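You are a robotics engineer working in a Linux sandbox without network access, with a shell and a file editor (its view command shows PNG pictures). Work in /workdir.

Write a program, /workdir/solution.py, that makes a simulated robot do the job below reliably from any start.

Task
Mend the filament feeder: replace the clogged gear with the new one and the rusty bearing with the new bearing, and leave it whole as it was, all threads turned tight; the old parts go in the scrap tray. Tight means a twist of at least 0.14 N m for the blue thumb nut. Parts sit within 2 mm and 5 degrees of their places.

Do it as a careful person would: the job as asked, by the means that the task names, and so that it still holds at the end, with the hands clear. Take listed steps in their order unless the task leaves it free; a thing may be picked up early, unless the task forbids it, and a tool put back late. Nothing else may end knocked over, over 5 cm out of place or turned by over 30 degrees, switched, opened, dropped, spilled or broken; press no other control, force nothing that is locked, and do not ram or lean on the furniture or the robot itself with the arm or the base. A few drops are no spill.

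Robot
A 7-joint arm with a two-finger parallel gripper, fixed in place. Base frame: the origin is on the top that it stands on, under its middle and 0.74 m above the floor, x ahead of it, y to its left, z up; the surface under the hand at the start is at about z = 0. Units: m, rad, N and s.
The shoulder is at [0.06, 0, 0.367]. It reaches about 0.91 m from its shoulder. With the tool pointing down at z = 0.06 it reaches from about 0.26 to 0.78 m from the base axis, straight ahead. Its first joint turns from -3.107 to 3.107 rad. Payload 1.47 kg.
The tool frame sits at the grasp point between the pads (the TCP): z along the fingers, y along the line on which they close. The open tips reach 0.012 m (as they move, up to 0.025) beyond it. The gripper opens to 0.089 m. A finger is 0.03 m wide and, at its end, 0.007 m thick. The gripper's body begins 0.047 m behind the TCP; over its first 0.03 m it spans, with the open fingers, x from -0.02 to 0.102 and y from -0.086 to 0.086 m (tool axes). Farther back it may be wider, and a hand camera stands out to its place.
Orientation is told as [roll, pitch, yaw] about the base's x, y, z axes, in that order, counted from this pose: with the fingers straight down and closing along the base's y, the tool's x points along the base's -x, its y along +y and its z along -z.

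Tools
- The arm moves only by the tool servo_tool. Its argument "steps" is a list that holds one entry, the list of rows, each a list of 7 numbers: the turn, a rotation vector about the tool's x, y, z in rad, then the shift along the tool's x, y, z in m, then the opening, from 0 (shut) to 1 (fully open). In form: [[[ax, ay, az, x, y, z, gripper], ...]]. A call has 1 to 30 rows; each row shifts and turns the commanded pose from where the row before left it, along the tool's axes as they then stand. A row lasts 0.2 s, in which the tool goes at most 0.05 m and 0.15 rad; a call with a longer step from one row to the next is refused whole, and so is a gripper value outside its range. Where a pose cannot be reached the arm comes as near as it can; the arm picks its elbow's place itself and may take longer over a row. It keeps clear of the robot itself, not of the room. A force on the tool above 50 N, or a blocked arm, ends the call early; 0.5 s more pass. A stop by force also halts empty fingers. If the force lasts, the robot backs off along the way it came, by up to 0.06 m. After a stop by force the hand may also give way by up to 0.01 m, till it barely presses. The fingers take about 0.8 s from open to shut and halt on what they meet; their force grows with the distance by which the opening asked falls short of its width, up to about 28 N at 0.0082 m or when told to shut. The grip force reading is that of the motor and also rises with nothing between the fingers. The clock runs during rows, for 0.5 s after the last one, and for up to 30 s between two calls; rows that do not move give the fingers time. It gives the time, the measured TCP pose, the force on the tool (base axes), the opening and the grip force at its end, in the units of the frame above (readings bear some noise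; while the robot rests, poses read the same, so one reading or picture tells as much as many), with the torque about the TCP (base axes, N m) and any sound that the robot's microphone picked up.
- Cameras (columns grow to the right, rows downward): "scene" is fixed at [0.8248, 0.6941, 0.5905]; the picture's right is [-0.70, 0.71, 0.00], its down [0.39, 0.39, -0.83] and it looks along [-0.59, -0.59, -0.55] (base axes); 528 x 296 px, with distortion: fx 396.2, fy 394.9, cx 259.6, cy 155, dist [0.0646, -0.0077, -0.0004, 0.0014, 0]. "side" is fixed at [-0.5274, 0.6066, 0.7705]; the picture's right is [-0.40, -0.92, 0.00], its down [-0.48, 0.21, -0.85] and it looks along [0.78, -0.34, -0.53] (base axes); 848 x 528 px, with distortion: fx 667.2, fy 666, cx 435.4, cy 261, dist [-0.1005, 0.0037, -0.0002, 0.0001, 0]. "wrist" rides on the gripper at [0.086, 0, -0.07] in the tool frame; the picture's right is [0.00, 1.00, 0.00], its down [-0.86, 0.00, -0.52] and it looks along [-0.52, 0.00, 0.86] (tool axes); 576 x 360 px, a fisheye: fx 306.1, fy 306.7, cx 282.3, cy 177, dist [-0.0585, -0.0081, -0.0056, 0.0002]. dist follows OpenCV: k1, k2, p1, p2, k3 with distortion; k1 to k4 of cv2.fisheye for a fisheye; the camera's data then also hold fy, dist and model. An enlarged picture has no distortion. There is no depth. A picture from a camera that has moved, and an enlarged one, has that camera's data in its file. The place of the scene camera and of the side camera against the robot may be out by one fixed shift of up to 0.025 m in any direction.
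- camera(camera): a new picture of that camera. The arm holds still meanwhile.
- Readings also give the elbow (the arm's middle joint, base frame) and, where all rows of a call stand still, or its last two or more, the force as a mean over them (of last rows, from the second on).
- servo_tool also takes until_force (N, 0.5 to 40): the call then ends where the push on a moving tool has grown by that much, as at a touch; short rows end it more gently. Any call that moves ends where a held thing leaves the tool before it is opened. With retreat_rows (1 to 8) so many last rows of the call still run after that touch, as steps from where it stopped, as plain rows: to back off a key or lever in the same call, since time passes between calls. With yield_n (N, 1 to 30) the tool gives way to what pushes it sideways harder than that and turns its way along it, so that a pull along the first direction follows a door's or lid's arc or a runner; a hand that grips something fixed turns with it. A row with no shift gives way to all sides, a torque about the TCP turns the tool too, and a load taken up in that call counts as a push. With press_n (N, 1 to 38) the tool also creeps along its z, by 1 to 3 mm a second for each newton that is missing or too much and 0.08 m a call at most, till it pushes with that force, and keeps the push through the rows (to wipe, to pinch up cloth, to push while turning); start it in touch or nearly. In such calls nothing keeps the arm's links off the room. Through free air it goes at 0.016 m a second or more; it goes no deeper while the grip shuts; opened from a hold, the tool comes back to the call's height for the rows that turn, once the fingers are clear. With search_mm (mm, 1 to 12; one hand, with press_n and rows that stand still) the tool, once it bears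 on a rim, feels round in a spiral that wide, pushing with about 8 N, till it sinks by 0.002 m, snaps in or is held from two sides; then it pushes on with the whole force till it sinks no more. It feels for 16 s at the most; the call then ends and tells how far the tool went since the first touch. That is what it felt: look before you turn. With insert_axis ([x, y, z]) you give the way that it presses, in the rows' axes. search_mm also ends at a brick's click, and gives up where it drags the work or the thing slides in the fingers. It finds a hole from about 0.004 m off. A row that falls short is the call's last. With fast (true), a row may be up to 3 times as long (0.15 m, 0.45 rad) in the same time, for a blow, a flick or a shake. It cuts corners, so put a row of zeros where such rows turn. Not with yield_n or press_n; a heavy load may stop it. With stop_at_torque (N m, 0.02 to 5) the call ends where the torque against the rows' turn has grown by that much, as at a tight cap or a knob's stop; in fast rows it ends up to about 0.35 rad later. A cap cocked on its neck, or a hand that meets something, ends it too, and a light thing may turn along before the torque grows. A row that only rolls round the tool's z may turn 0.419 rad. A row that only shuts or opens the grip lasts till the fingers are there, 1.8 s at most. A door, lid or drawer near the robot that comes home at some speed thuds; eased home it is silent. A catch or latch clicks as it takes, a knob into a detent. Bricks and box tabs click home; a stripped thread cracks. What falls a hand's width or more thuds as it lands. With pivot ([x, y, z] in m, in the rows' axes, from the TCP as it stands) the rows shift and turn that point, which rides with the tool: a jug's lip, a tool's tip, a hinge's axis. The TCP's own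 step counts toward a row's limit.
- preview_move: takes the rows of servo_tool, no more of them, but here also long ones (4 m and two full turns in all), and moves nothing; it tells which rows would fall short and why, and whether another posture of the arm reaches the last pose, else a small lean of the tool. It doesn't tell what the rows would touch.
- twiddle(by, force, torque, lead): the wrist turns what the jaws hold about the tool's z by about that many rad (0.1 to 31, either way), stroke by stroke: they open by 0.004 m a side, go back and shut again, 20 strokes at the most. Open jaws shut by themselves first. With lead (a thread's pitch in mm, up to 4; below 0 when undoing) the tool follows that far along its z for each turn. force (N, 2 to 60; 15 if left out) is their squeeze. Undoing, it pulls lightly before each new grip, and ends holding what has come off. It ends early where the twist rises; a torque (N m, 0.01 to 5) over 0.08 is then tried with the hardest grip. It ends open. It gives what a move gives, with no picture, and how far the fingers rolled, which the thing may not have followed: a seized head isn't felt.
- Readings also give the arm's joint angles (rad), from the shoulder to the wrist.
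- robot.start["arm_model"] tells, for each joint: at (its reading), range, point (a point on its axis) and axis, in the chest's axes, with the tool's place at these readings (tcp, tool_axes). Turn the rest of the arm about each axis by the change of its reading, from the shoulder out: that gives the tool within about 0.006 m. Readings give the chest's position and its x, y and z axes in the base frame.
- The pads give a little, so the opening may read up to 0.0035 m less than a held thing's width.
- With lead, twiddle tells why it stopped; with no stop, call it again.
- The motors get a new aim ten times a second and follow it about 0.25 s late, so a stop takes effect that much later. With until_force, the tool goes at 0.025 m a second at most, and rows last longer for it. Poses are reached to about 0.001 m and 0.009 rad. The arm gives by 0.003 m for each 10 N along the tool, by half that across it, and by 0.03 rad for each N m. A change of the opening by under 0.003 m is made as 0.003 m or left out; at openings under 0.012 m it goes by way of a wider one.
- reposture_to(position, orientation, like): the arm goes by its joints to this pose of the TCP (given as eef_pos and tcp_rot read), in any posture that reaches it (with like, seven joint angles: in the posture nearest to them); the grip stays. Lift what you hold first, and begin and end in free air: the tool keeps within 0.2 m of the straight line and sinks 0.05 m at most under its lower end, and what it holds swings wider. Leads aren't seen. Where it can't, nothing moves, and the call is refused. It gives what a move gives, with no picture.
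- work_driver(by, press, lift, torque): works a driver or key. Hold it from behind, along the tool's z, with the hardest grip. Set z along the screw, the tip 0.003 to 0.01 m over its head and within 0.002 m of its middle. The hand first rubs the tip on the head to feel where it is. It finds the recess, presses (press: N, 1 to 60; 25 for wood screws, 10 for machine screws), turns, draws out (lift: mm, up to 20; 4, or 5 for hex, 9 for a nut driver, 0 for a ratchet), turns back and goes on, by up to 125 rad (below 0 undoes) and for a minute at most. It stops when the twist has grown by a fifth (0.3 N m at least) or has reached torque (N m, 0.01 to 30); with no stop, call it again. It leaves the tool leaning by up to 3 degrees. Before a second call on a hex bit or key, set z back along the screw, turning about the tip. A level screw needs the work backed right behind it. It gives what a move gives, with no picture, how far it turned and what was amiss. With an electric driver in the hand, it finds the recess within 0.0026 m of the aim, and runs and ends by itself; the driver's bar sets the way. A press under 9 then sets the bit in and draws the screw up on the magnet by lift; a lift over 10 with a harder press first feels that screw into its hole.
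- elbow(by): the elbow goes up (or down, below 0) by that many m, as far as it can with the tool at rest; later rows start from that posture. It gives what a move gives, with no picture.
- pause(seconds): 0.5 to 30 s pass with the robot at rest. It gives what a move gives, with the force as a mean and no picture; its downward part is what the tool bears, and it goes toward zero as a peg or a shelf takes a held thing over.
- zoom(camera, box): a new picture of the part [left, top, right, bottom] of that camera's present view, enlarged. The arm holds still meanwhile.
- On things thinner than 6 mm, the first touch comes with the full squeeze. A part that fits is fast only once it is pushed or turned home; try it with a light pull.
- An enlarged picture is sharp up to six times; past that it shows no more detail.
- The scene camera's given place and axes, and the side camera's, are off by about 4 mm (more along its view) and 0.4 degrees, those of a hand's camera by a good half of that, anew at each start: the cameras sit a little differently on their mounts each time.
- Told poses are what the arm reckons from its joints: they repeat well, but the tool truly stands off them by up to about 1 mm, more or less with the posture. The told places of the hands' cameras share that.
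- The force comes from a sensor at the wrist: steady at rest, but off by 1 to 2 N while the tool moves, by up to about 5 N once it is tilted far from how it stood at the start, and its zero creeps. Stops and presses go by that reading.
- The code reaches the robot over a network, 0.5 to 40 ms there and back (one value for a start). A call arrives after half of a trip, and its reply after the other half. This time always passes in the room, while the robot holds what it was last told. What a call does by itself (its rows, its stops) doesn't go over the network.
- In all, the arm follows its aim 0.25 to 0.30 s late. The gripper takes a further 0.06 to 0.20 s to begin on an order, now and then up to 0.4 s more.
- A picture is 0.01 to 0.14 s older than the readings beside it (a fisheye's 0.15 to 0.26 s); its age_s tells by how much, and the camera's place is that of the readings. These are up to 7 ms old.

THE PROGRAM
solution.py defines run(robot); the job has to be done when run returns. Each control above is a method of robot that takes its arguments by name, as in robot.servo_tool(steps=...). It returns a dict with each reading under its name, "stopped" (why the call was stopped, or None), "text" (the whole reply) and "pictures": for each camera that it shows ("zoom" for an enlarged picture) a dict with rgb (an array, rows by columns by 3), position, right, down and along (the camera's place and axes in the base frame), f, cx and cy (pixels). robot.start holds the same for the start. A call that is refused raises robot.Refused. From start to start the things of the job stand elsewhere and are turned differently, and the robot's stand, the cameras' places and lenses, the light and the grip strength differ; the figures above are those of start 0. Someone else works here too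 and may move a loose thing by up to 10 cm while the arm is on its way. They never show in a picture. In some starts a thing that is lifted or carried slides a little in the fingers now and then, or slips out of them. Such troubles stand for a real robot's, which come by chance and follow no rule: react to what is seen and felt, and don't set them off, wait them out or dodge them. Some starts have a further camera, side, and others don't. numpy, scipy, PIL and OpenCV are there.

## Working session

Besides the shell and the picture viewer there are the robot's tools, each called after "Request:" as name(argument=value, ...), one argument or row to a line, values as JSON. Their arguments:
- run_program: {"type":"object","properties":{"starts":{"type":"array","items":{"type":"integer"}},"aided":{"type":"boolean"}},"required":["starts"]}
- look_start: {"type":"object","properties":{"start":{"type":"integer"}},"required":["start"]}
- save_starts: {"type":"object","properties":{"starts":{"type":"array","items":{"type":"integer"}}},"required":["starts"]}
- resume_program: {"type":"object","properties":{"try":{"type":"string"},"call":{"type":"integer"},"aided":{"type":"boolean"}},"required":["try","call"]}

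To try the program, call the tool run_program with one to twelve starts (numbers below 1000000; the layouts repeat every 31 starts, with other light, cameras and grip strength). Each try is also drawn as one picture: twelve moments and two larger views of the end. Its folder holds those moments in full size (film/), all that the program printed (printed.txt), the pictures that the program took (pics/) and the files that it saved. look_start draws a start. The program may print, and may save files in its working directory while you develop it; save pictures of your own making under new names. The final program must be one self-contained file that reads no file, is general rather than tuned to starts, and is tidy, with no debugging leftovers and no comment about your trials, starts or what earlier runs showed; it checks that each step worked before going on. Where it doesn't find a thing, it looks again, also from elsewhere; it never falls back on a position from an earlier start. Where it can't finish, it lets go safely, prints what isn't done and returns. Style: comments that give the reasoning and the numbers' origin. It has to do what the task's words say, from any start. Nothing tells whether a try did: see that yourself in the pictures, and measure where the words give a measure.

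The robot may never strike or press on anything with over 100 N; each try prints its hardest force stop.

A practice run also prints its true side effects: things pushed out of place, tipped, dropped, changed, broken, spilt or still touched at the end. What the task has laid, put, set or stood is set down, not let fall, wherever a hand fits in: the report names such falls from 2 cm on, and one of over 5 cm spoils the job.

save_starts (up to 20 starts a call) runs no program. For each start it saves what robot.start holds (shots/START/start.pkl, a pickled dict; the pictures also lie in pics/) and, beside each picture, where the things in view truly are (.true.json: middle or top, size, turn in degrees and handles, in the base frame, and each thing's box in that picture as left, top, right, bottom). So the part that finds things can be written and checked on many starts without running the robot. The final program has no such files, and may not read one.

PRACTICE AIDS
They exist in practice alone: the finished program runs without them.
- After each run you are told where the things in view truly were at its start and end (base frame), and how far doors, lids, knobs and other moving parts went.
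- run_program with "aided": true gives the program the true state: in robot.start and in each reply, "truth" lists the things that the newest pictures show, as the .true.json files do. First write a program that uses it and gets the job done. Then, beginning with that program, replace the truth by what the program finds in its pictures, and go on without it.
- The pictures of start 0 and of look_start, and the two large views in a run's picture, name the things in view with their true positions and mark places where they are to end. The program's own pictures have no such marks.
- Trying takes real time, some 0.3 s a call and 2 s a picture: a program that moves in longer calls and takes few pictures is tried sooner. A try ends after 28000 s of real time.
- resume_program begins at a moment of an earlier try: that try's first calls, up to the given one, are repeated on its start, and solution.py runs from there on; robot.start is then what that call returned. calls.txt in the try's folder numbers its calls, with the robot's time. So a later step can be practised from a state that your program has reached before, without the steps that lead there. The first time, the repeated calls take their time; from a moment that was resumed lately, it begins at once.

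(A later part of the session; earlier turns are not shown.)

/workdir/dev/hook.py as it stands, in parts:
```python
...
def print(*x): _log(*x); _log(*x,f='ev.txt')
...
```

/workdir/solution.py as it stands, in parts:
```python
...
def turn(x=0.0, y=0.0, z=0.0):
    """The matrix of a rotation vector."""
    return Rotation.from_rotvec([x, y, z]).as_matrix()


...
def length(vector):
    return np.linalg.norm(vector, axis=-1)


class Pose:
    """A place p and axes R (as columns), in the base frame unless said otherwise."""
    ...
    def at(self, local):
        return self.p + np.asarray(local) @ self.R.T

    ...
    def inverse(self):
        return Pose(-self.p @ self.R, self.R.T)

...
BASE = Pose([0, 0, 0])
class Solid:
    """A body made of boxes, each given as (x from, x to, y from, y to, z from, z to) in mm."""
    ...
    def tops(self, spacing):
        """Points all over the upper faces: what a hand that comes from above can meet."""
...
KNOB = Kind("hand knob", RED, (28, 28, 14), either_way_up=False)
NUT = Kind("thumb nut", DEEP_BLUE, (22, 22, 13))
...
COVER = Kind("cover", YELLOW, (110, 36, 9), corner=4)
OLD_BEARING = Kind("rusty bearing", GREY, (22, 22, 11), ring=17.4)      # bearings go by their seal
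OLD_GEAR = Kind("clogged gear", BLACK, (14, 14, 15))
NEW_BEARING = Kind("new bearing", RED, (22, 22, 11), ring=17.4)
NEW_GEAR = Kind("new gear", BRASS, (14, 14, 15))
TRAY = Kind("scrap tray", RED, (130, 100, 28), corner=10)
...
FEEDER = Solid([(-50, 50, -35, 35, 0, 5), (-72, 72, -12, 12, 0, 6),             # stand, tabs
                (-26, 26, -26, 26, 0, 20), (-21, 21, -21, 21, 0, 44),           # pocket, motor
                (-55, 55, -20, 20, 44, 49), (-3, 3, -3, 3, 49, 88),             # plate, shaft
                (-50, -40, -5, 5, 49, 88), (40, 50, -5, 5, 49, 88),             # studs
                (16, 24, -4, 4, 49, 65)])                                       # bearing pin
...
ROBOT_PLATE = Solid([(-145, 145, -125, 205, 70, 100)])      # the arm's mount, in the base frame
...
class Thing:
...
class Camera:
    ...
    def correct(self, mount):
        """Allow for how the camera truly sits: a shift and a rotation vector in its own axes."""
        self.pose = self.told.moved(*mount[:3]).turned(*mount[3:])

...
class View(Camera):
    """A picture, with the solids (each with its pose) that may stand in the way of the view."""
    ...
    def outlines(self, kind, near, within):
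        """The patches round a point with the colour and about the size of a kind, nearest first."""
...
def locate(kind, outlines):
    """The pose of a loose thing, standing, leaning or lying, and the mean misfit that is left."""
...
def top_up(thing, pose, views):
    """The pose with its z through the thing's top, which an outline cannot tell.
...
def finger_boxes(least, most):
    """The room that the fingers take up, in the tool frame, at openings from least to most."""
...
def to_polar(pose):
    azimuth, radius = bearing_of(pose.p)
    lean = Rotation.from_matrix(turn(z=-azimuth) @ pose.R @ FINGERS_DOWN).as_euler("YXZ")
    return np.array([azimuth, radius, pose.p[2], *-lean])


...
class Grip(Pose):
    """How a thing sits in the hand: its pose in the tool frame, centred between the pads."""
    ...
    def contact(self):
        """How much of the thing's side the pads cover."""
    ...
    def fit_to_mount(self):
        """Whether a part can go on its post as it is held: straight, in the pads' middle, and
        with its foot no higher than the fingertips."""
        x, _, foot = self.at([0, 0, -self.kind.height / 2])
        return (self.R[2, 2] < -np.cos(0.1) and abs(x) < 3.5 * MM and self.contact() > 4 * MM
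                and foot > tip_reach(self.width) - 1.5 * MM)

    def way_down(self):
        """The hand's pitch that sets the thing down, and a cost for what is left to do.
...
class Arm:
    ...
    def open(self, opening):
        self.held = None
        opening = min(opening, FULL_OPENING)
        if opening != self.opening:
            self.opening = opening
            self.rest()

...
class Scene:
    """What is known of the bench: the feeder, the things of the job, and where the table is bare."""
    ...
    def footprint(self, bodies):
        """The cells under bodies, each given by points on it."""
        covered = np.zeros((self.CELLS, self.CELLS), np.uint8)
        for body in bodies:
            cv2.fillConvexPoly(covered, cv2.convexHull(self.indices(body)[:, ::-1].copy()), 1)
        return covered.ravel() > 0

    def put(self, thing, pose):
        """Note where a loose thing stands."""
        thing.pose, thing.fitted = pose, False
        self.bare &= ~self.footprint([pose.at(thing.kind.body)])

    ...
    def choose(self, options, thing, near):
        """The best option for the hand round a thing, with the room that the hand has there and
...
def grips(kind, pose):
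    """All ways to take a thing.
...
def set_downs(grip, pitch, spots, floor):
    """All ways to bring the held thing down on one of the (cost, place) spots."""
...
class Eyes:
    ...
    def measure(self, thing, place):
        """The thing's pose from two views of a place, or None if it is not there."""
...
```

```bash
cd /workdir; cat src/f_job.py; cat dev/build.sh dev/hook.py dev/drop.py dev/vz.py dev/sub.py
```

```text
# ---------------------------------------------------------------------------------------------
# The job
# ---------------------------------------------------------------------------------------------

ATTEMPTS = 12               # for one step; standing a fallen part up uses up to four of them
THREAD_LEAD = 1 * MM / (2 * np.pi)
THREAD_LENGTH = 6 * MM      # a nut slides down its stud till it is that far from its seat
STROKE = 4.0                # one turning stroke, half of it to either side of the wrist's middle
TIGHT = 0.14                # N m, as asked for
SEAT_TOLERANCE = 1.5 * MM   # the 2 mm allowed, less the error of a touch
PAD_PUSH = 14               # N: the pads slip from about 16 N on
HOME_PUSH = 37              # N: push fits go home with 35 N at the most


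class Job:
    def __init__(self, robot):
        self.arm = Arm(robot)
        self.eyes = Eyes(robot, self.arm)
        self.refused = robot.Refused
        self.scene = None
        self.knob, self.cover, self.old_gear = (Thing(kind, 0, True) for kind in (KNOB, COVER, OLD_GEAR))
        self.nuts = [Thing(NUT, x, True) for x in (-STUD_X, STUD_X)]
        self.old_bearing = Thing(OLD_BEARING, PIN_X, True)
        self.new_gear, self.new_bearing = Thing(NEW_GEAR), Thing(NEW_BEARING, PIN_X)
        self.tray = Thing(TRAY)
        self.failed_grips = []
        self.idle_twist = 0.0       # what the sensor reads with open fingers

    def steps(self):
        """The bearing leaves no room for the fingers at the gear: it goes out first and in last."""
        yield "find the feeder", self.find_feeder
        for thing in (self.new_gear, self.new_bearing, self.tray):
            yield f"find the {thing.kind.name}", partial(self.eyes.find, thing)
        for part in (self.knob, *self.nuts, self.cover):
            yield f"take off the {part.kind.name}", partial(self.lay_aside, part)
        yield "find the rusty bearing", self.find_bearing_side
        for part in (self.old_bearing, self.old_gear):
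            yield f"take out the {part.kind.name}", partial(self.take_out, part)
        for part in (self.new_gear, self.new_bearing, self.cover, *self.nuts, self.knob):
            yield f"fit the {part.kind.name}", partial(self.mount, part)
        for part in (self.old_bearing, self.old_gear):
            yield f"see that the {part.kind.name} is in the scrap tray", partial(self.scrap, part)

    def attempt(self, step):
        self.failed_grips = []
        for _ in range(ATTEMPTS):
            try:
                self.withdraw()
                return step()
            except (Retry, self.refused) as trouble:
                print(f"Again: {trouble}.")
        raise GiveUp(f"it failed {ATTEMPTS} times")

    def withdraw(self):
        """Get the hand up and clear, letting go of whatever it was not meant to carry."""
        if not self.arm.held and self.arm.opening == 0:
            self.arm.open(self.arm.reading["opening"] + 8 * MM)
        self.arm.rise()

    def let_go(self):
        """Empty the hand and raise it. What it holds goes down on bare table, failing that on
        whatever is below."""
        arm = self.arm
        with contextlib.suppress(GiveUp):
            self.attempt(lambda: arm.held and self.put_on_table())
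        if arm.held:
            with contextlib.suppress(Retry, self.refused):
                arm.move(arm.pose.at_height(0), 2 * MM, until_force=2.5)
                arm.open(arm.grip.width + 10 * MM)
                arm.rise()

    # Finding -----------------------------------------------------------------------------------

    def find_feeder(self):
        things = [self.knob, *self.nuts, self.cover, self.old_gear, self.old_bearing,
                  self.new_gear, self.new_bearing, self.tray]
        self.scene = self.eyes.scene = Scene(self.eyes.measure_feeder(), things)

    def find_bearing_side(self):
        """Closed, the feeder looks the same from both ends. Open, the rust shows which is which."""
        feeder = self.scene.feeder
        outer_ring = circle(9.75 * MM, FOOT_HEIGHT[OLD_BEARING] + OLD_BEARING.height)
        for viewpoint in self.eyes.viewpoints(feeder.at([0, 0, PIN_TOP]), self.old_bearing):
            self.eyes.go(viewpoint)
            view = self.eyes.zoom(feeder.at([0, 0, PIN_TOP]), 45 * MM)
            ahead, behind = (view.sample(view.mask(RUST), feeder.moved(x=x).at(outer_ring)).mean()
                             for x in (PIN_X, -PIN_X))
            if abs(ahead - behind) > 0.35:
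                self.scene.feeder = feeder if ahead > behind else feeder.turned(z=np.pi)
                self.old_bearing.pose = self.scene.seat(self.old_bearing)
                return
        raise Retry("the rusty bearing does not show")

    # Taking ------------------------------------------------------------------------------------

    def over_seat(self, part):
        """The hand over a part's post: closing across the feeder, where the other posts leave
        room; for a nut, with the wrist in the middle of its range."""
        seat = self.scene.seat(part)
        middle = from_polar(*bearing_of(seat.p), TRAVEL_HEIGHT)
        return middle if part.kind is NUT else middle.turned(z=wrap(middle.yaw - seat.yaw, np.pi))

    def take(self, part):
        """Get the part into the fingers from wherever it is."""
        if self.arm.held is part:
            return
        if not part.fitted:
            self.eyes.find(part)
            offset = part.pose.p - self.scene.seat(part).p
            part.fitted = length(offset[:2]) < 3 * MM and part.pose.tilt < 0.2
        (self.take_off if part.fitted else self.pick_up)(part)
        part.fitted = False
        self.arm.rise()

    def grip_on_post(self, part, tips):
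        """Grip a part on its post, with the fingertips that far above its seat."""
        arm, kind = self.arm, part.kind
        hand = self.over_seat(part).at_height(FOOT_HEIGHT[kind] + tips + tip_reach(kind.width))
        arm.travel(hand)
        arm.open(kind.width + 12 * MM)
        part.fitted = False     # till the fingers have found it; otherwise the eyes must
        arm.lower(hand)
        if not arm.shut_on(kind.width):
            raise Retry(f"the {kind.name} is not on its post")
        part.fitted = True
        arm.hold(part, self.scene.seat(part))

    def take_off(self, part):
        arm, kind = self.arm, part.kind
        # Over the cover, turning fingers need more room; the tight bearing needs all of the pads.
        self.grip_on_post(part, {NUT: 3 * MM, OLD_BEARING: -0.5 * MM}.get(kind, TIP_GAP))
        if kind is NUT:
            lifted = self.unscrew()
            arm.hold(part, self.scene.seat(part).moved(z=THREAD_LENGTH + lifted))
        if kind in (OLD_BEARING, NEW_BEARING):
            arm.wiggle(-8 * MM)
        if kind in (OLD_BEARING, NEW_BEARING, KNOB):
            arm.wiggle(-9 * MM)
        # Slowly while it is on the post, so that it cannot cock and jam.
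        clear = POST_TOP + arm.grip.p[2] + kind.height / 2
        arm.move(arm.pose.at_height(max(arm.pose.p[2], clear) + 2 * MM), 3 * MM)

    def pick_up(self, part):
        arm, kind = self.arm, part.kind

        def failures(pose):
            return sum(length(rotvec(pose.R.T @ failed.R)) < 0.5 and length(pose.p - failed.p) < 8 * MM
                       for failed in self.failed_grips)

        options = [option._replace(cost=option.cost + failures(option.pose))
                   for option in grips(kind, part.pose)]
        _, hand, width, opening = self.scene.choose(options, part, part.pose.p)
        self.failed_grips.append(hand)      # till it has worked
        arm.travel(hand.moved(z=-RUN_UP))
        arm.open(opening)
        arm.lower(hand.moved(z=-RUN_UP))
        if not self.eyes.still_there(part):
            raise Retry(f"the {kind.name} is no longer where it was")
        arm.lower(hand, 2 * MM)
        if not arm.shut_on(width):
            raise Retry(f"the fingers missed the {kind.name}")
        self.failed_grips.pop()
        arm.hold(part, part.pose)

    # Putting down ------------------------------------------------------------------------------

    def set_down(self, hand, opening):
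        """Lower the held thing till it bears, near the height expected, and let it go."""
        arm, thing = self.arm, self.arm.held
        slack = 12 * MM     # an unseen slide makes it touch early, by less than its height
        arm.lower(hand.at_height(hand.p[2] + slack))
        if not arm.move(Pose(arm.pose.p - (slack + 6 * MM) * UP, hand.R), 1 * MM, until_force=2.5):
            raise Retry(f"nothing bears the {thing.kind.name}")
        self.scene.put(thing, arm.measured @ arm.grip)
        thing.fallen = False
        arm.move(Pose(arm.pose.p + 0.3 * MM * UP, hand.R))     # so that the pads do not drag it
        arm.open(opening)
        arm.rise()

    def put_on_table(self):
        """Stand the held thing on bare table near the feeder, with room for the fingers round it."""
        arm, scene, thing = self.arm, self.scene, self.arm.held

        def spare():
            scene.update(self.eyes.view())
            return scene.depth(scene.bare) - thing.kind.length / 2

        pitch, _ = arm.grip.way_down()
        arm.rest()
        room, radius = spare(), bearing_of(scene.cells)[1]
        cost = 2 * length(scene.cells - scene.feeder.p) + 30 * np.maximum(0, 40 * MM - room)
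        usable = np.flatnonzero((room > 15 * MM) & (0.29 + 0.2 * max(pitch, 0) < radius) & (radius < 0.62))
        spots = [(cost[i], scene.cells[i]) for i in usable[np.argsort(cost[usable])][:900:15]]
        _, hand, _, opening = scene.choose(set_downs(arm.grip, pitch, spots, 0.0), thing, scene.feeder.p)
        arm.travel(hand)
        if spare()[scene.cell(hand.at(arm.grip.p))] < 8 * MM:
            raise Retry("the spot on the table is no longer free")
        self.set_down(hand, opening)

    def lay_aside(self, part):
        self.take(part)
        self.put_on_table()

    def shows_in_tray(self, part):
        """Whether the part lies where it was put, with the tray's red floor round it."""
        place = part.pose.p
        floor = circle(17 * MM, TRAY_FLOOR) + place * [1, 1, 0]
        core = circle(4 * MM) + place
        for viewpoint in self.eyes.viewpoints(place, part)[:2]:
            self.eyes.go(viewpoint)
            view = self.eyes.zoom(place, 35 * MM)
            if view.share(PALE_RED, floor) > 0.6 > view.share(RED, core):
                return True
        return False

    def scrap(self, part):
        """See to it that an old part is set down in the tray; falling into it does not count."""
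        arm, tray = self.arm, self.tray
        was_put = not (part.fitted or part.fallen or arm.held is part)
        if was_put and self.shows_in_tray(part):
            return
        self.eyes.find(tray)
        if was_put:     # the tray may have been moved with the part in it
            self.eyes.find(part)
            if (abs(tray.pose.local(part.pose.p)) < TRAY.size / 2).all():
                return
        self.take(part)
        # Clear of the walls, and of the middle, so that there is room for the next part as well.
        # A tray close to the arm's foot is only reached with the hand leaning outward.
        options = []
        for pitch in (0.0, -0.35):
            spots = [(5 * abs(y) + 5 * abs(abs(x) - 20 * MM) - 2 * pitch, tray.pose.at([x, y, 0]))
                     for x in np.linspace(-45, 45, 13) * MM for y in np.linspace(-30, 30, 9) * MM]
            options += set_downs(arm.grip, pitch, spots, TRAY_FLOOR)
        _, hand, _, opening = self.scene.choose(options, part, tray.pose.p)
        arm.travel(hand)
        spot = hand.moved(*arm.grip.p).at_height(TRAY_FLOOR).p
        if self.eyes.zoom(spot, 25 * MM).share(PALE_RED, spot + circle(13 * MM)) < 0.75:
            raise Retry("the tray is no longer where it was")
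        self.set_down(hand, opening)
        if not self.shows_in_tray(part):
            raise Retry(f"the {part.kind.name} does not show in the tray")

    def take_out(self, part):
        """Scrap an old part. Once it is off the feeder, trouble with it does not hold up the repair."""
        with contextlib.suppress(GiveUp):
            self.attempt(partial(self.scrap, part))
        if part.fitted:
            raise GiveUp(f"the {part.kind.name} does not come off")
        self.let_go()

    # Fitting -----------------------------------------------------------------------------------

    def mount(self, part):
        arm, kind = self.arm, part.kind
        if arm.held:        # after a mishap it may sit anyhow in the fingers: take it anew
            self.put_on_table()
        self.take(part)
        if not arm.grip.fit_to_mount():
            raise Retry(f"the {kind.name} needs a straighter grip")
        arm.sounds.clear()
        self.slide_on(part)
        part.fitted, part.pose = True, self.scene.seat(part)
        if kind is NUT:
            self.screw_down()
        gap = self.wring_down(part) if kind is NEW_BEARING else self.feel_gap(part)
        if kind is KNOB and abs(gap) < 3 * MM:
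            gap -= self.snap_on()
        if abs(gap) > SEAT_TOLERANCE:
            raise Retry(f"the {kind.name} is not down on its seat")
        arm.rise()

    def slide_on(self, part):
        """Bring the held part down its post as far as it slides, feeling for the bore if need be."""
        arm, kind = self.arm, part.kind
        # The thread, the press fit and the knob's catch begin that far above the seat.
        rest = FOOT_HEIGHT[kind] + {NUT: THREAD_LENGTH, NEW_BEARING: 11 * MM, KNOB: 1 * MM}.get(kind, 0)
        way = (PIN_TOP if kind is NEW_BEARING else POST_TOP) - rest
        x, _, foot = arm.grip.at([0, 0, -kind.height / 2])

        def short():
            """A part that has slid in the fingers stops early too, but not by as much."""
            return arm.measured.p[2] - foot - rest > min(0.42 * way, 10 * MM)

        hand = self.over_seat(part).moved(x=-x).at_height(rest + way + foot + 3 * MM)
        arm.travel(hand)
        arm.lower(hand, 3 * MM)
        for _ in range(3):
            if not arm.feel(arm.pose.p[2] - foot - rest + 4 * MM, 6):
                break
            if not short():
                return
            arm.feel_round()
        raise Retry(f"the {kind.name} does not go on its post")

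    def feel_gap(self, part):
        """Let the part go and touch its top lightly. Gives how far it stands above its seat."""
        arm, kind = self.arm, part.kind
        opening = 0.0 if kind is KNOB else min(14 * MM, kind.width - 5 * MM)    # astride the post
        home = FOOT_HEIGHT[kind] + kind.height + tip_reach(opening)
        hand, start = self.over_seat(part), 8 * MM
        if kind is NEW_BEARING:     # it may still stand 11 mm high; keep the fingers off the gear
            hand, start = Pose(hand.p + 2 * MM * self.scene.feeder.R[:, 0], hand.R), 13 * MM
        arm.open(kind.width + 10 * MM)
        arm.move(arm.pose.at_height(home + start + 6 * MM), 8 * MM)
        arm.open(opening)
        arm.lower(hand.at_height(home + start))
        if not arm.feel(start + 4 * MM, 3):
            raise Retry(f"the {kind.name} is not on its post")
        return arm.measured.p[2] - home

    def wring_down(self, bearing):
        """Twist the held bearing down its pin, gripping it anew as the pads creep. Gives the gap
        that is left. Fingertips astride the pin are no help: half open, they buckle at 20 N."""
        arm = self.arm
        gap = arm.pose.at(arm.grip.p)[2] - bearing.pose.p[2]
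        for _ in range(6):
            if arm.held is None:
                self.grip_on_post(bearing, gap + 3 * MM)
            arm.wiggle(gap + PAD_PUSH * GIVE)
            arm.wiggle(0)
            arm.move(arm.pose.at_height(arm.measured.p[2]))
            gap = self.feel_gap(bearing)
            if gap < SEAT_TOLERANCE / 2:
                break
        return gap

    def snap_on(self):
        """Push on the touched knob with shut fingers till its catch is heard. Gives how far it sank."""
        arm = self.arm
        top, idle = arm.measured.p[2], arm.reading["wrist_force"][2]
        for _ in range(25):
            if "snap" in str(arm.sounds):
                return top - arm.measured.p[2]
            if arm.reading["wrist_force"][2] - idle > HOME_PUSH:
                break
            arm.follow([arm.pose.moved(z=3 * GIVE)])
        raise Retry("the knob has not snapped on")

    # Threads -----------------------------------------------------------------------------------

    def regrip_nut(self, hand, roll):
        """Let the nut go, and grip it again with the hand rolled from that pose by that angle."""
        arm = self.arm
        arm.open(NUT.width + 8 * MM)
        now = wrap(hand.yaw - arm.pose.yaw)
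        arm.move(hand.turned(z=now))
        arm.roll(roll - now)
        self.idle_twist = arm.twist
        if not arm.shut_on(NUT.width):
            raise Retry("the thumb nut is not on its stud")

    def unscrew(self):
        """Undo the gripped nut till a light pull lifts it. Gives how far that pull has lifted it."""
        arm, hand = self.arm, self.arm.pose
        lead = STROKE * THREAD_LEAD
        for risen in np.arange(0, 2 * THREAD_LENGTH, lead):
            self.regrip_nut(hand.moved(z=-min(risen, THREAD_LENGTH)), STROKE / 2)
            arm.roll(-STROKE, -lead)
            height = arm.measured.p[2]
            if risen + lead > THREAD_LENGTH and not arm.feel(-4 * MM, 4):
                return arm.measured.p[2] - height
        raise Retry("the thumb nut does not come off")

    def screw_down(self):
        """Run the nut down its thread, stroke by stroke, till it is tight."""
        arm = self.arm
        seated = from_polar(*bearing_of(self.scene.seat(arm.held).p),
                            FOOT_HEIGHT[NUT] + 3 * MM + tip_reach(NUT.width))
        arm.roll(STROKE / 2, STROKE / 2 * THREAD_LEAD)      # the thread takes it before it is let go
        arm.open(NUT.width + 8 * MM)
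        left = THREAD_LENGTH - STROKE / 2 * THREAD_LEAD
        for _ in range(20):     # twice the strokes that the thread is long
            hand = seated.moved(z=-max(left, 0))
            self.regrip_nut(hand, -STROKE / 2)
            # Half speed near the seat, where the stop by torque has to act in time.
            stopped = arm.roll(STROKE, STROKE * THREAD_LEAD, 0.41 if left > 1.3 * MM else 0.2,
                               stop_at_torque=0.12)
            left -= (wrap(hand.yaw - arm.pose.yaw) + STROKE / 2) * THREAD_LEAD
            if stopped and self.tighten(seated.moved(z=-max(left, 0))):
                return
        raise Retry("the thumb nut does not get tight")

    def tighten(self, hand):
        """Turn the nut on by small steps and read the twist after each. Tells whether it is tight.

        On its seat the twist grows by 0.04 N m a step, till the pads slip at about twice what is
        asked for. Slipping pads make the readings scatter, so their median counts.
        """
        self.regrip_nut(hand, -0.4)
        twists = []
        for _ in range(16):
            self.arm.roll(0.04)
            twists.append(self.arm.twist - self.idle_twist)
            if len(twists) >= 3 and min(twists[-3:]) > 1.5 * TIGHT:
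                return True
            if len(twists) >= 5 and max(twists) < 0.5 * TIGHT:
                return False
        return np.median(twists[-8:]) > TIGHT + 0.01


def run(robot):
    job = Job(robot)
    steps = list(job.steps())
    for index, (_, step) in enumerate(steps):
        try:
            job.attempt(step)
        except GiveUp as reason:
            job.let_go()
            print(f"Stopped, as {reason}. Not done: {'; '.join(name for name, _ in steps[index:])}.")
            return
    print("The feeder is mended and the old parts are in the scrap tray.")
#!/bin/bash
# build.sh            -> final solution.py ; build.sh dev [extra.py] -> with logging hook
cd /workdir; cat src/[a-f]_*.py > solution.py
if [ "$1" = dev ]; then cat dev/hook.py >> solution.py; [ -n "$2" ] && cat dev/$2.py >> solution.py; fi
python -c "import ast;ast.parse(open('solution.py').read())" && wc -l solution.py


# ======================= dev hook =======================
import pickle as _pk, time as _tm, traceback as _tb
np.set_printoptions(suppress=True,linewidth=200)
_S={'n':0,'t':0,'T':{},'pic':0}
def _log(*x,f='log.txt'):
    with open(f,'a') as h: h.write(f"[{_S['n']} {_S['t']:.0f}s] "+' '.join(map(str,x))+'\n')
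def print(*x): _log(*x); _log(*x,f='ev.txt')
_NAME={'hand knob':'red hand knob','thumb nut':'blue thumb nut','cover':'feeder cover'}
def _truth(kind,p):
    c=_S['T'].get(_NAME.get(kind.name,kind.name))
    return c and min(c,key=lambda t:length(np.array(t['centre'])-p))
class _Proxy:
    def __init__(s,r): s.r=r; s.start=r.start; s.Refused=r.Refused; s.upd(r.start)
    def upd(s,r):
        new={}
        for t in r.get('truth') or []:
            if 'centre' in t: new.setdefault(t['name'],[]).append(t)
        _S['T'].update(new)
    def __getattr__(s,name):
        def call(**kw):
            r=getattr(s.r,name)(**kw); _S['n']+=1; _S['t']=r.get('time_s',_S['t']); s.upd(r)
            who='<'.join(f.name for f in _tb.extract_stack()[-2:-6:-1] if f.name not in('follow','attempt','run','_w','view'))
            if name in('camera','zoom'):
                p=dict(list(r['pictures'].values())[0]); j=_S.get('job')
                p['rgb']=cv2.imencode('.png',p['rgb'][...,::-1])[1]; p['truth']=r.get('truth'); p['who']=who
                if j: p.update(mount=j.eyes.mount,tcp=(j.arm.measured.p,j.arm.measured.R),opening=j.arm.reading['opening'],feeder=j.scene and (j.scene.feeder.p,j.scene.feeder.R),held=j.arm.held and j.arm.held.kind.name,grip=j.arm.grip and (j.arm.grip.p,j.arm.grip.R))
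                _pk.dump(p,open(f"p{_S['n']:04d}.pkl",'wb')); _log(name,who)
            else:
                if 'out of reach' in r['text']: print('SHORT',who,r['eef_pos'],[l[45:150] for l in r['text'].split('\n') if 'out of reach' in l])
                if r['stopped'] and ('limit' in r['stopped'] or 'blocked' in r['stopped']): print('FORCE',who,r['stopped'][:75])
                if r.get('heard') and 'thud' in str(r['heard']): print('THUD',who)
                o={k:v for k,v in kw.items() if k not in('steps','like','position','orientation','seconds')}
                _log(who,len(kw.get('steps',[[]])[0]),o or '',*(f"{k}={r[v]}".replace(', ',',') for k,v in(('p','eef_pos'),('r','tcp_rot'),('F','wrist_force'),('o','opening'))),f"Mz={r['moment'][2]}",'e=%d,%d'%tuple(1000*(turn(z=-bearing_of(np.array(r['eef_pos']))[0])@(r['elbow']-SHOULDER))[:2]),r.get('heard') or '',(r['stopped'] or '')[10:70])
            return r
        return call
def _wrapm(cls,name,after):
    f=getattr(cls,name)
    def _w(s,*a,**k):
        t=_tm.process_time(); r=f(s,*a,**k); after(s,r,_tm.process_time()-t,*a); return r
    setattr(cls,name,_w)
def _wrapf(name,after):
    f=globals()[name]
    def _w(*a,**k):
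        r=f(*a,**k); after(r,*a); return r
    globals()[name]=_w
def _err(kind,P):
    t=_truth(kind,P.p)
    return f"tilt {np.degrees(P.tilt):.0f}"+(f"/{t['tilt']} err {((P.p-t['centre'])*1000).round(1)}" if t else '')
_wrapm(Eyes,'measure',lambda s,r,dt,th,pl: print('measure',th.kind.name,pl.round(3),'NONE' if r is None else _err(th.kind,r)))
_wrapm(Scene,'choose',lambda s,r,dt,o,th,n: print('choose',th.kind.name,to_polar(r[1])[1:].round(2),round(r[2]*1000),round(r[3]*1000),f'{dt:.1f}s'))
_wrapm(Arm,'feel_round',lambda s,r,dt: print('spiral',s.held.kind.name))
_wrapm(Job,'snap_on',lambda s,r,dt,*a: print('pushed',s.arm.reading['wrist_force'][2]))
_wrapm(Job,'tighten',lambda s,r,dt,h: print('tighten',r))
_wrapm(Job,'feel_gap',lambda s,r,dt,p: print('gap',p.kind.name,round(r*1000,1)))
_wrapf('calibrate',lambda r,*a: print('calib',(r[1]*1000).round(1),round(r[2]*1000,2),_err(COVER,r[0].moved(z=.072)),round(np.degrees(r[0].yaw),2)))
_wrapf('find_feeder',lambda r,*a: _log('feeder score',round(r[0],2)))
_wrapf('locate',lambda r,k,o: _log('locate',k.name,len(o),r[0].p.round(4),f'misfit {r[1]*1000:.2f} cut',[round(x.cut.mean(),1).item() for x in o],_err(k,r[0])))
_wrapm(Job,'__init__',lambda s,*a: _S.update(job=s))
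_run=run
def run(robot):
    try: globals().get('_main',_run)(_Proxy(robot))
    except Exception: print('CRASH',_tb.format_exc()[-900:])

# ---- own drops, to practise the recovery
_DROP={'hand knob':2,'thumb nut':1,'cover':1,'rusty bearing':1,'clogged gear':1,'new gear':1,'new bearing':1}
def _main(robot):
    rng=np.random.default_rng(int(robot.start['pictures']['wrist']['rgb'].sum()))
    travel=Arm.travel; follow=Arm.follow; st={'on':False}
    def t2(s,goal):
        if s.held and _DROP.get(s.held.kind.name,0)>0:
            _DROP[s.held.kind.name]-=1; s.rise(); st['on']=True
        try: travel(s,goal)
        finally: st['on']=False
    def f2(s,path,**o):
        if st['on'] and s.held and len(path)>2:
            st['on']=False; k=rng.integers(0,len(path)-2); th=s.held
            if k: follow(s,path[:k])
            s.opening=th.kind.width+.006
            try: follow(s,path[k:k+2])
            finally:
                s.opening=0; s.follow([s.pose]*8); robot.camera(camera='scene'); robot.camera(camera='wrist'); t=_truth(th.kind,s.pose.p)
                print('DROP',th.kind.name,'hand',s.pose.p.round(3),'->',t['centre'],'tilt',t['tilt'],'F',(_S['job'].scene.feeder.local(np.array(t['centre']))*1000).round())
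        return follow(s,path,**o)
    Arm.travel=t2; Arm.follow=f2
    _run(robot)
import sys,time,glob,pickle;sys.path.insert(0,'dev')
exec(open('src/a_geom.py').read()+open('src/b_vision.py').read())
np.set_printoptions(suppress=True,linewidth=200)
def L(f): return pickle.load(open(f,'rb'))
def crop(p,v,X,rad,colour,kind=None,pose=None,S=200):
    u=v.project(X)[0];h=int(rad*v.focal[0]/v.pose.local(np.array(X))[2]);k=S/(2*h)
    M=np.array([[k,0,S/2-k*u[0]],[0,k,S/2-k*u[1]]])
    im=cv2.warpAffine(p['rgb'][...,::-1].copy(),M,(S,S),flags=cv2.INTER_CUBIC);im=(255*(im/255)**.75).astype(np.uint8)
    m=cv2.warpAffine(v.mask(colour).astype(np.uint8),M,(S,S),flags=0)
    cv2.drawContours(im,cv2.findContours(m,cv2.RETR_LIST,1)[0],-1,(0,255,0),1)
    if pose is not None:
        q=v.project(kind.coloured_points(pose,v.pose.p))@M[:,:2].T+M[:,2]
        for x in q[::2]: cv2.circle(im,tuple(x.round().astype(int)),0,(255,255,255),2)
    return im
def mont(ims,C):
    while len(ims)%C: ims.append(ims[0]*0)
    cv2.imwrite('v/a.png',np.vstack([np.hstack(ims[i:i+C]) for i in range(0,len(ims),C)]))

def H(f):
    p=L(f); p['rgb']=cv2.imdecode(p['rgb'],1)[...,::-1].copy(); return p
def V(p):
    v=View(p)
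    if 'mount' in p: v.correct(p['mount'])
    return v
def ov(p,colour=None,S=380):
    im=p['rgb'][...,::-1].copy(); im=(255*(im/255)**.8).astype(np.uint8)
    if colour is not None:
        cv2.drawContours(im,cv2.findContours(V(p).mask(colour).astype(np.uint8),cv2.RETR_LIST,1)[0],-1,(0,255,0),1)
    return cv2.resize(im,(S,S*im.shape[0]//im.shape[1]),interpolation=cv2.INTER_AREA)
import re
def sub(f,old,new):
    f='/workdir/src/'+f if '/' not in f else f
    s=open(f).read(); assert s.count(old)==1,(f,s.count(old),old[:60]); open(f,'w').write(s.replace(old,new))
def redef(f,name,new):
    """replace a def (top level or method) by new text"""
    f='/workdir/src/'+f; s=open(f).read()
    m=list(re.finditer(r'^( *)def '+name+r'\(',s,re.M)); assert len(m)==1,(name,len(m)); m=m[0]; ind=len(m.group(1))
    e=re.search(r'\n+(?= {0,%d}[^\s])|\n*\Z'%ind,s[m.end():])
    a,b=s[:m.start()],s[m.end()+e.start():]
    open(f,'w').write(a+new.strip('\n')+b if new else a+b.lstrip('\n'))
```

```bash
cd /workdir; cat dev/ev.sh dev/lg.sh dev/cr.py; ls runs/037_start16 | head -20; cat runs/037_start16/ev.txt | head -70
```

```text
#!/bin/bash
# ev.sh RUN [pattern] : short event listing
for d in /workdir/runs/$1_*; do echo "== ${d##*/}"; grep -E "${2:-Again|DROP|SHORT|FORCE|THUD|Stopped|mended|CRASH|Error|NONE}" $d/ev.txt | cut -c1-${W:-130} | head -${N:-14}; done
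#!/bin/bash
# lg.sh RUN_startN from to : compact log lines
awk -v a=$2 -v b=$3 '{n=substr($1,2)+0} n>=a&&n<=b' /workdir/runs/$1/log.txt | grep -v "^\[[0-9]* [0-9]*s\] \(camera\|zoom\|locate\)" | sed -e 's/the force on the tool//; s/until_force/uf/; s/stop_at_torque/sat/; s/changed by as much.*/touch/; s/ [0-9]*s\]/]/; s/0\.\([0-9]\)/.\1/g; s/<\(take\|mount\)\b//g' | cut -c1-${W:-190}
# cr.py 'name' COLOUR count runs... : crops round the true place of a loose thing, with the mask outline
exec(open('dev/vz.py').read())
name,col,n=sys.argv[1],eval(sys.argv[2]),int(sys.argv[3]);ims=[]
for d in sys.argv[4:]:
    d,*rg=d.split(':');c=[]
    for f in sorted(glob.glob(f'runs/{d}/p*.pkl')):
        if rg and not int(rg[0])<=int(f[-8:-4])<=int(rg[1]): continue
        p=L(f)
        if not p['who'].startswith(('zoom<measure','zoom<shows','zoom<still')): continue
        for t in p['truth'] or []:
            if t['name']==name and 'centre' in t and t['centre'][2]<.04 and (abs(Camera(dict(p,rgb=np.zeros((576,576,3)))).project(t['centre'])-288)<220).all(): c.append((f,t))
    for i in np.unique(np.linspace(0,len(c)-1,n).astype(int)) if c else []:
        f,t=c[i];p=H(f);im=crop(p,V(p),t['centre'],.028,col,S=160);cv2.putText(im,f[-8:-4],(2,12),0,.4,(255,255,255));ims.append(im)
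mont(ims,8)
calls.txt
ev.txt
film
film.png
log.txt
p0001.pkl
p0002.pkl
p0006.pkl
p0008.pkl
p0010.pkl
p0012.pkl
p0014.pkl
p0016.pkl
p0018.pkl
p0020.pkl
p0022.pkl
p0023.pkl
p0024.pkl
p0025.pkl
p0026.pkl
[20 23s] calib [ 0.1 -0.9  1.7 -2.   0.6  5.2] 0.08 tilt 0/0 err [-0.1  0.4 -0. ] 89.94
[40 47s] measure new gear [ 0.318  0.141 -0.02 ] tilt 0/0 err [-0.4  0.5 -0.5]
[60 71s] measure new bearing [0.296 0.152 0.051] tilt 0/0 err [ 0.1  0.5 -0.5]
[74 82s] measure scrap tray [0.142 0.549 0.014] tilt 0/0 err [-0.7 -0.4  0. ]
[86 102s] choose hand knob [ 0.38   0.027 -0.    -0.     0.217] 0.038 0.0s
[88 105s] THUD f2<travel<t2
[91 108s] DROP hand knob hand [0.265 0.32  0.145] -> [0.246, 0.326, 0.007] tilt 0 F [  6. -71.   7.]
[91 108s] Again: the hand knob left the fingers.
[99 116s] measure hand knob [0.265 0.32  0.007] tilt 0/0 err [-0.4 -0.   0. ]
[99 116s] choose hand knob [ 0.375  0.026 -0.    -0.     0.53 ] 0.042 0.1s
[117 141s] choose hand knob [0.381 0.027 0.002 0.    0.216] 0.038 0.0s
[118 142s] THUD f2<travel<t2
[121 145s] DROP hand knob hand [0.265 0.321 0.145] -> [0.266, 0.289, 0.007] tilt 180 F [-31. -91.   7.]
[121 145s] Again: the hand knob left the fingers.
[129 153s] measure hand knob [0.265 0.32  0.007] tilt 0/180 err [-0.1 -0.3  0. ]
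[129 153s] choose hand knob [ 0.355  0.026 -0.    -0.     0.079] 0.042 0.0s
[147 179s] choose hand knob [0.38  0.027 0.002 0.    0.217] 0.038 0.0s
[219 292s] choose thumb nut [ 0.317  0.029 -0.    -0.     0.124] 0.032 0.0s
[221 296s] THUD f2<travel<t2
[224 299s] DROP thumb nut hand [0.242 0.256 0.145] -> [0.175, 0.275, 0.082] tilt 0 F [-45.  -0.  82.]
[224 299s] Again: the thumb nut left the fingers.
[235 310s] measure thumb nut [0.242 0.256 0.007] NONE
[251 332s] measure thumb nut [ 0.142  0.28  -0.017] NONE
[260 346s] measure thumb nut [ 0.146  0.294 -0.016] NONE
[300 376s] measure thumb nut [ 0.134  0.345 -0.005] NONE
[316 409s] Stopped, as the thumb nut is nowhere to be seen. Not done: take off the thumb nut; take off the thumb nut; take off the cover; find the rusty bearing; put the rusty bearing in the scrap tray; put the clogged gear in the scrap tray; fit the new gear; fit the new bearing; fit the cover; fit the thumb nut; fit the thumb nut; fit the hand knob; see that the rusty bearing is still in the tray; see that the clogged gear is still in the tray.
```

```bash
cd /workdir; dev/build.sh; cat > dev/o1.py <<'EOF'
# offline check of grips / choose / top_up
import sys,time,glob,pickle
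exec(open('solution.py').read())
np.set_printoptions(suppress=True,linewidth=200,precision=3)
feeder=Pose([0.45,0.1,0],turn(z=.3))
def sc(th):
    s=Scene(feeder,[th]); s.bare[:]=True; s.bare&=~s.footprint([feeder.at(FEEDER.tops(.003))]); return s
for kind in (KNOB,NUT,COVER,OLD_BEARING,OLD_GEAR,NEW_BEARING,NEW_GEAR):
    for nm,R,z in [('up',np.eye(3),kind.height/2),('down',turn(x=np.pi),kind.height/2),('lyingx',turn(x=np.pi/2),kind.width/2),('lyingy',turn(z=np.pi/2)@turn(x=np.pi/2),kind.width/2)]:
        th=Thing(kind); s=sc(th); s.put(th,Pose([.45,-.1,z],R)); out=[]
        t=time.process_time()
        try:
          for i in range(5):
            o=s.choose(list(grips(kind,th.pose)),th,th.pose.p)
            g=Grip(kind,o.pose.inverse()@th.pose)
            if g.fit_to_mount(): out.append(f'OK c={o.cost:.2f} contact {g.contact()*1000:.0f}'); break
            pitch,c=g.way_down()
            out.append(f'[{"F" if g.by_faces else "w"} polar {to_polar(o.pose)[3:]} x={g.p[0]*1000:.0f} ct={g.contact()*1000:.0f} -> pitch {pitch:.2f}]')
            o2=s.choose(set_downs(g,pitch,[(0,np.array([.5,-.1,0]))],0),th,feeder.p)
            P=o2.pose@g; out.append(f'tilt {np.degrees(np.arccos(P.R[2,2])):.0f} low {P.at(kind.body)[:,2].min()*1000:.1f}')
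            if P.tilt<.5: P=Pose([*P.p[:2],kind.height/2],turn(z=P.yaw)@(np.eye(3) if P.R[2,2]>0 or kind.either_way_up else turn(x=np.pi)))
            s.put(th,P)
        except Retry as e: out.append(str(e))
        print(kind.name,nm,*out,f'{time.process_time()-t:.1f}s')
EOF
python dev/o1.py
```

```text
1589 solution.py
hand knob up OK c=0.00 contact 12 0.4s
hand knob down [w polar [-0.61   0.043 -0.062] x=10 ct=11 -> pitch 0.95] tilt 91 low 8.1 [w polar [-0.533 -0.019  0.032] x=0 ct=8 -> pitch 0.95] tilt 6 low 4.3 OK c=0.00 contact 12 1.1s
hand knob lyingx [w polar [-0.19  -0.584  1.235] x=0 ct=14 -> pitch 0.95] tilt 1 low 7.8 OK c=0.00 contact 12 0.7s
hand knob lyingy [w polar [-0.597  0.139 -0.201] x=0 ct=14 -> pitch 0.95] tilt 1 low 7.8 OK c=0.00 contact 12 0.6s
thumb nut up OK c=0.00 contact 11 0.4s
thumb nut down [w polar [ 0.    -0.    -0.076] x=0 ct=11 -> pitch 0.00] tilt 180 low 0.0 OK c=0.00 contact 11 0.9s
thumb nut lyingx [w polar [-0.194 -0.583  1.229] x=-0 ct=8 -> pitch 0.95] tilt 1 low 6.2 OK c=0.00 contact 11 0.7s
thumb nut lyingy [w polar [-0.597  0.138 -0.2  ] x=0 ct=8 -> pitch 0.95] tilt 1 low 6.2 OK c=0.00 contact 11 0.6s
cover up OK c=0.00 contact 8 0.0s
cover down [w polar [ 0.    -0.    -0.251] x=0 ct=8 -> pitch 0.00] tilt 180 low 0.0 OK c=0.00 contact 8 0.1s
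cover lyingx [F polar [-0.    -0.    -0.251] x=0 ct=34 -> pitch 0.00] tilt 90 low 0.0 [F polar [-0.    -0.     0.038] x=0 ct=34 -> pitch 0.00] tilt 90 low 0.0 [F polar [-0.    -0.     0.038] x=0 ct=34 -> pitch 0.00] tilt 90 low 0.0 [F polar [-0.    -0.     0.038] x=0 ct=34 -> pitch 0.00] tilt 90 low 0.0 [F polar [-0.    -0.     0.038] x=0 ct=34 -> pitch 0.00] tilt 90 low 0.0 0.5s
cover lyingy [F polar [ 0.   -0.    1.32] x=0 ct=34 -> pitch 0.00] tilt 90 low 0.0 [F polar [-0.    -0.     0.038] x=0 ct=34 -> pitch 0.00] tilt 90 low 0.0 [F polar [-0.    -0.     0.038] x=0 ct=34 -> pitch 0.00] tilt 90 low 0.0 [F polar [-0.    -0.     0.038] x=0 ct=34 -> pitch 0.00] tilt 90 low 0.0 [F polar [-0.    -0.     0.038] x=0 ct=34 -> pitch 0.00] tilt 90 low 0.0 0.3s
rusty bearing up OK c=0.00 contact 10 0.4s
rusty bearing down [w polar [ 0.    -0.    -0.076] x=0 ct=10 -> pitch 0.00] tilt 180 low 0.0 OK c=0.00 contact 10 0.8s
rusty bearing lyingx [w polar [-0.194 -0.583  1.229] x=-0 ct=7 -> pitch 0.95] tilt 1 low 7.2 OK c=0.00 contact 10 0.6s
rusty bearing lyingy [w polar [-0.597  0.138 -0.2  ] x=0 ct=7 -> pitch 0.95] tilt 1 low 7.2 OK c=0.00 contact 10 0.6s
clogged gear up OK c=0.00 contact 14 0.4s
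clogged gear down [w polar [ 0.    -0.    -0.076] x=0 ct=14 -> pitch 0.00] tilt 180 low -0.0 OK c=0.00 contact 14 0.9s
clogged gear lyingx [w polar [-0.179 -0.587  1.255] x=10 ct=12 -> pitch 0.95] tilt 1 low 14.6 OK c=0.00 contact 14 0.6s
clogged gear lyingy [w polar [-0.596  0.141 -0.205] x=10 ct=12 -> pitch 0.95] tilt 1 low 14.6 OK c=0.00 contact 14 0.6s
new bearing up OK c=0.00 contact 10 0.4s
new bearing down [w polar [ 0.    -0.    -0.076] x=0 ct=10 -> pitch 0.00] tilt 180 low 0.0 OK c=0.00 contact 10 0.8s
new bearing lyingx [w polar [-0.194 -0.583  1.229] x=-0 ct=7 -> pitch 0.95] tilt 1 low 7.2 OK c=0.00 contact 10 0.6s
new bearing lyingy [w polar [-0.597  0.138 -0.2  ] x=0 ct=7 -> pitch 0.95] tilt 1 low 7.2 OK c=0.00 contact 10 0.6s
new gear up OK c=0.00 contact 14 0.4s
new gear down [w polar [ 0.    -0.    -0.076] x=0 ct=14 -> pitch 0.00] tilt 180 low -0.0 OK c=0.00 contact 14 0.9s
new gear lyingx [w polar [-0.179 -0.587  1.255] x=10 ct=12 -> pitch 0.95] tilt 1 low 14.6 OK c=0.00 contact 14 0.7s
new gear lyingy [w polar [-0.596  0.141 -0.205] x=10 ct=12 -> pitch 0.95] tilt 1 low 14.6 OK c=0.00 contact 14 0.7s
```

```bash
cd /workdir; cat > dev/o2.py <<'EOF'
# replay the measure() pictures of aided runs through the present vision code
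import sys,time,glob,pickle,re
exec(open('solution.py').read().split('# ======================= dev hook')[0])
np.set_printoptions(suppress=True,linewidth=200,precision=1)
KINDS={k.name:k for k in (KNOB,NUT,COVER,OLD_BEARING,OLD_GEAR,NEW_BEARING,NEW_GEAR,TRAY)}
NAME={'hand knob':'red hand knob','thumb nut':'blue thumb nut','cover':'feeder cover'}
def H(f):
    p=pickle.load(open(f,'rb')); p['rgb']=cv2.imdecode(p['rgb'],1)[...,::-1].copy(); return p
def VV(p):
    g=p['opening']; s=[(Solid(np.array(finger_boxes(g,g))+[-2,2]*3),Pose(*p['tcp']))]
    if p['feeder']: s+=[(FEEDER,Pose(*p['feeder'])),(ROBOT_PLATE,BASE)]
    v=View(p,s); v.correct(p['mount']); return v
def one(d):
    out=[];pics=[]
    for l in open(d+'/log.txt'):
        m=re.match(r'\[(\d+) \d+s\] (.*)',l)
        if not m: continue
        n,t=int(m[1]),m[2]
        if t.startswith('zoom zoom<measure'): pics.append(n)
        m=re.match(r'measure (.*?) \[(.*?)\] (.*)',t)
        if m:
            kind=KINDS[m[1]];place=np.array(m[2].split(),float);place[2]=max(place[2],kind.height/2)
            ps=[H(f'{d}/p{i:04d}.pkl') for i in pics];pics=[]
            T=[t for p in ps for t in p['truth'] or [] if t['name']==NAME.get(kind.name,kind.name) and 'centre' in t]
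            T=T and min(T,key=lambda t:length(np.array(t['centre'])-place))
            if T and length((np.array(T['centre'])-place)[:2])<.05: place=np.array([*T['centre'][:2],kind.height/2])
            o=[x for p in ps for x in VV(p).outlines(kind,place,.035)[:1]]
            if len(o)<2: out.append(f'{d[5:]} {n} {kind.name} outlines {len(o)}/{len(ps)} was {m[3]}'); continue
            P,mis=min((locate(kind,list(c)) for c in itertools.combinations(o,2)),key=lambda r:r[1])
            P=top_up(Thing(kind,pose=Pose(place)),P,[x.view for x in o])
            tilt=np.degrees(np.arccos(P.R[2,2]))
            e=(P.p-T['centre'])*1000 if T else None
            bad=not T or abs(e).max()>1.5 or mis>kind.tolerance or abs(tilt-(T['tilt'] if kind is KNOB else min(T['tilt'],180-T['tilt'])))>6
            if bad and (T or mis>kind.tolerance or tilt>6) or '-a' in sys.argv: out.append(f"{d[5:]} {n} {kind.name} tilt {tilt:.0f}/{T and T['tilt']} err {e} mis {mis*1000:.2f} {'BAD' if bad else ''} was {m[3]}")
            else: out.append(None)
    return out
if __name__=='__main__':
    from multiprocessing import Pool
    R=sum(Pool(4).map(one,[d for a in sys.argv[1:] if a!='-a' for d in sorted(glob.glob(f'runs/{a}*'))]),[])
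    print(len(R),'measures'); print('\n'.join(r for r in R if r))
EOF
nproc; time python dev/o2.py 035 036 037
```

```text
2/workdir/dev/o2.py:31: RuntimeWarning: invalid value encountered in arccos
  tilt=np.degrees(np.arccos(P.R[2,2]))
/workdir/dev/o2.py:31: RuntimeWarning: invalid value encountered in arccos
  tilt=np.degrees(np.arccos(P.R[2,2]))
multiprocessing.pool.RemoteTraceback: 
"""
Traceback (most recent call last):
  File "/workdir/dev/o2.py", line 15, in one
    for l in open(d+'/log.txt'):
             ~~~~^^^^^^^^^^^^^^
FileNotFoundError: [Errno 2] No such file or directory: 'runs/036_start102/log.txt'
"""

The above exception was the direct cause of the following exception:

Traceback (most recent call last):
  File "/workdir/dev/o2.py", line 39, in <module>
    R=sum(Pool(4).map(one,[d for a in sys.argv[1:] if a!='-a' for d in sorted(glob.glob(f'runs/{a}*'))]),[])
          ~~~~~~~~~~~^^^^^^^^^^^^^^^^^^^^^^^^^^^^^^^^^^^^^^^^^^^^^^^^^^^^^^^^^^^^^^^^^^^^^^^^^^^^^^^^^^^
FileNotFoundError: [Errno 2] No such file or directory: 'runs/036_start102/log.txt'

real	0m30.519s
user	0m55.418s
sys	0m1.049s
```

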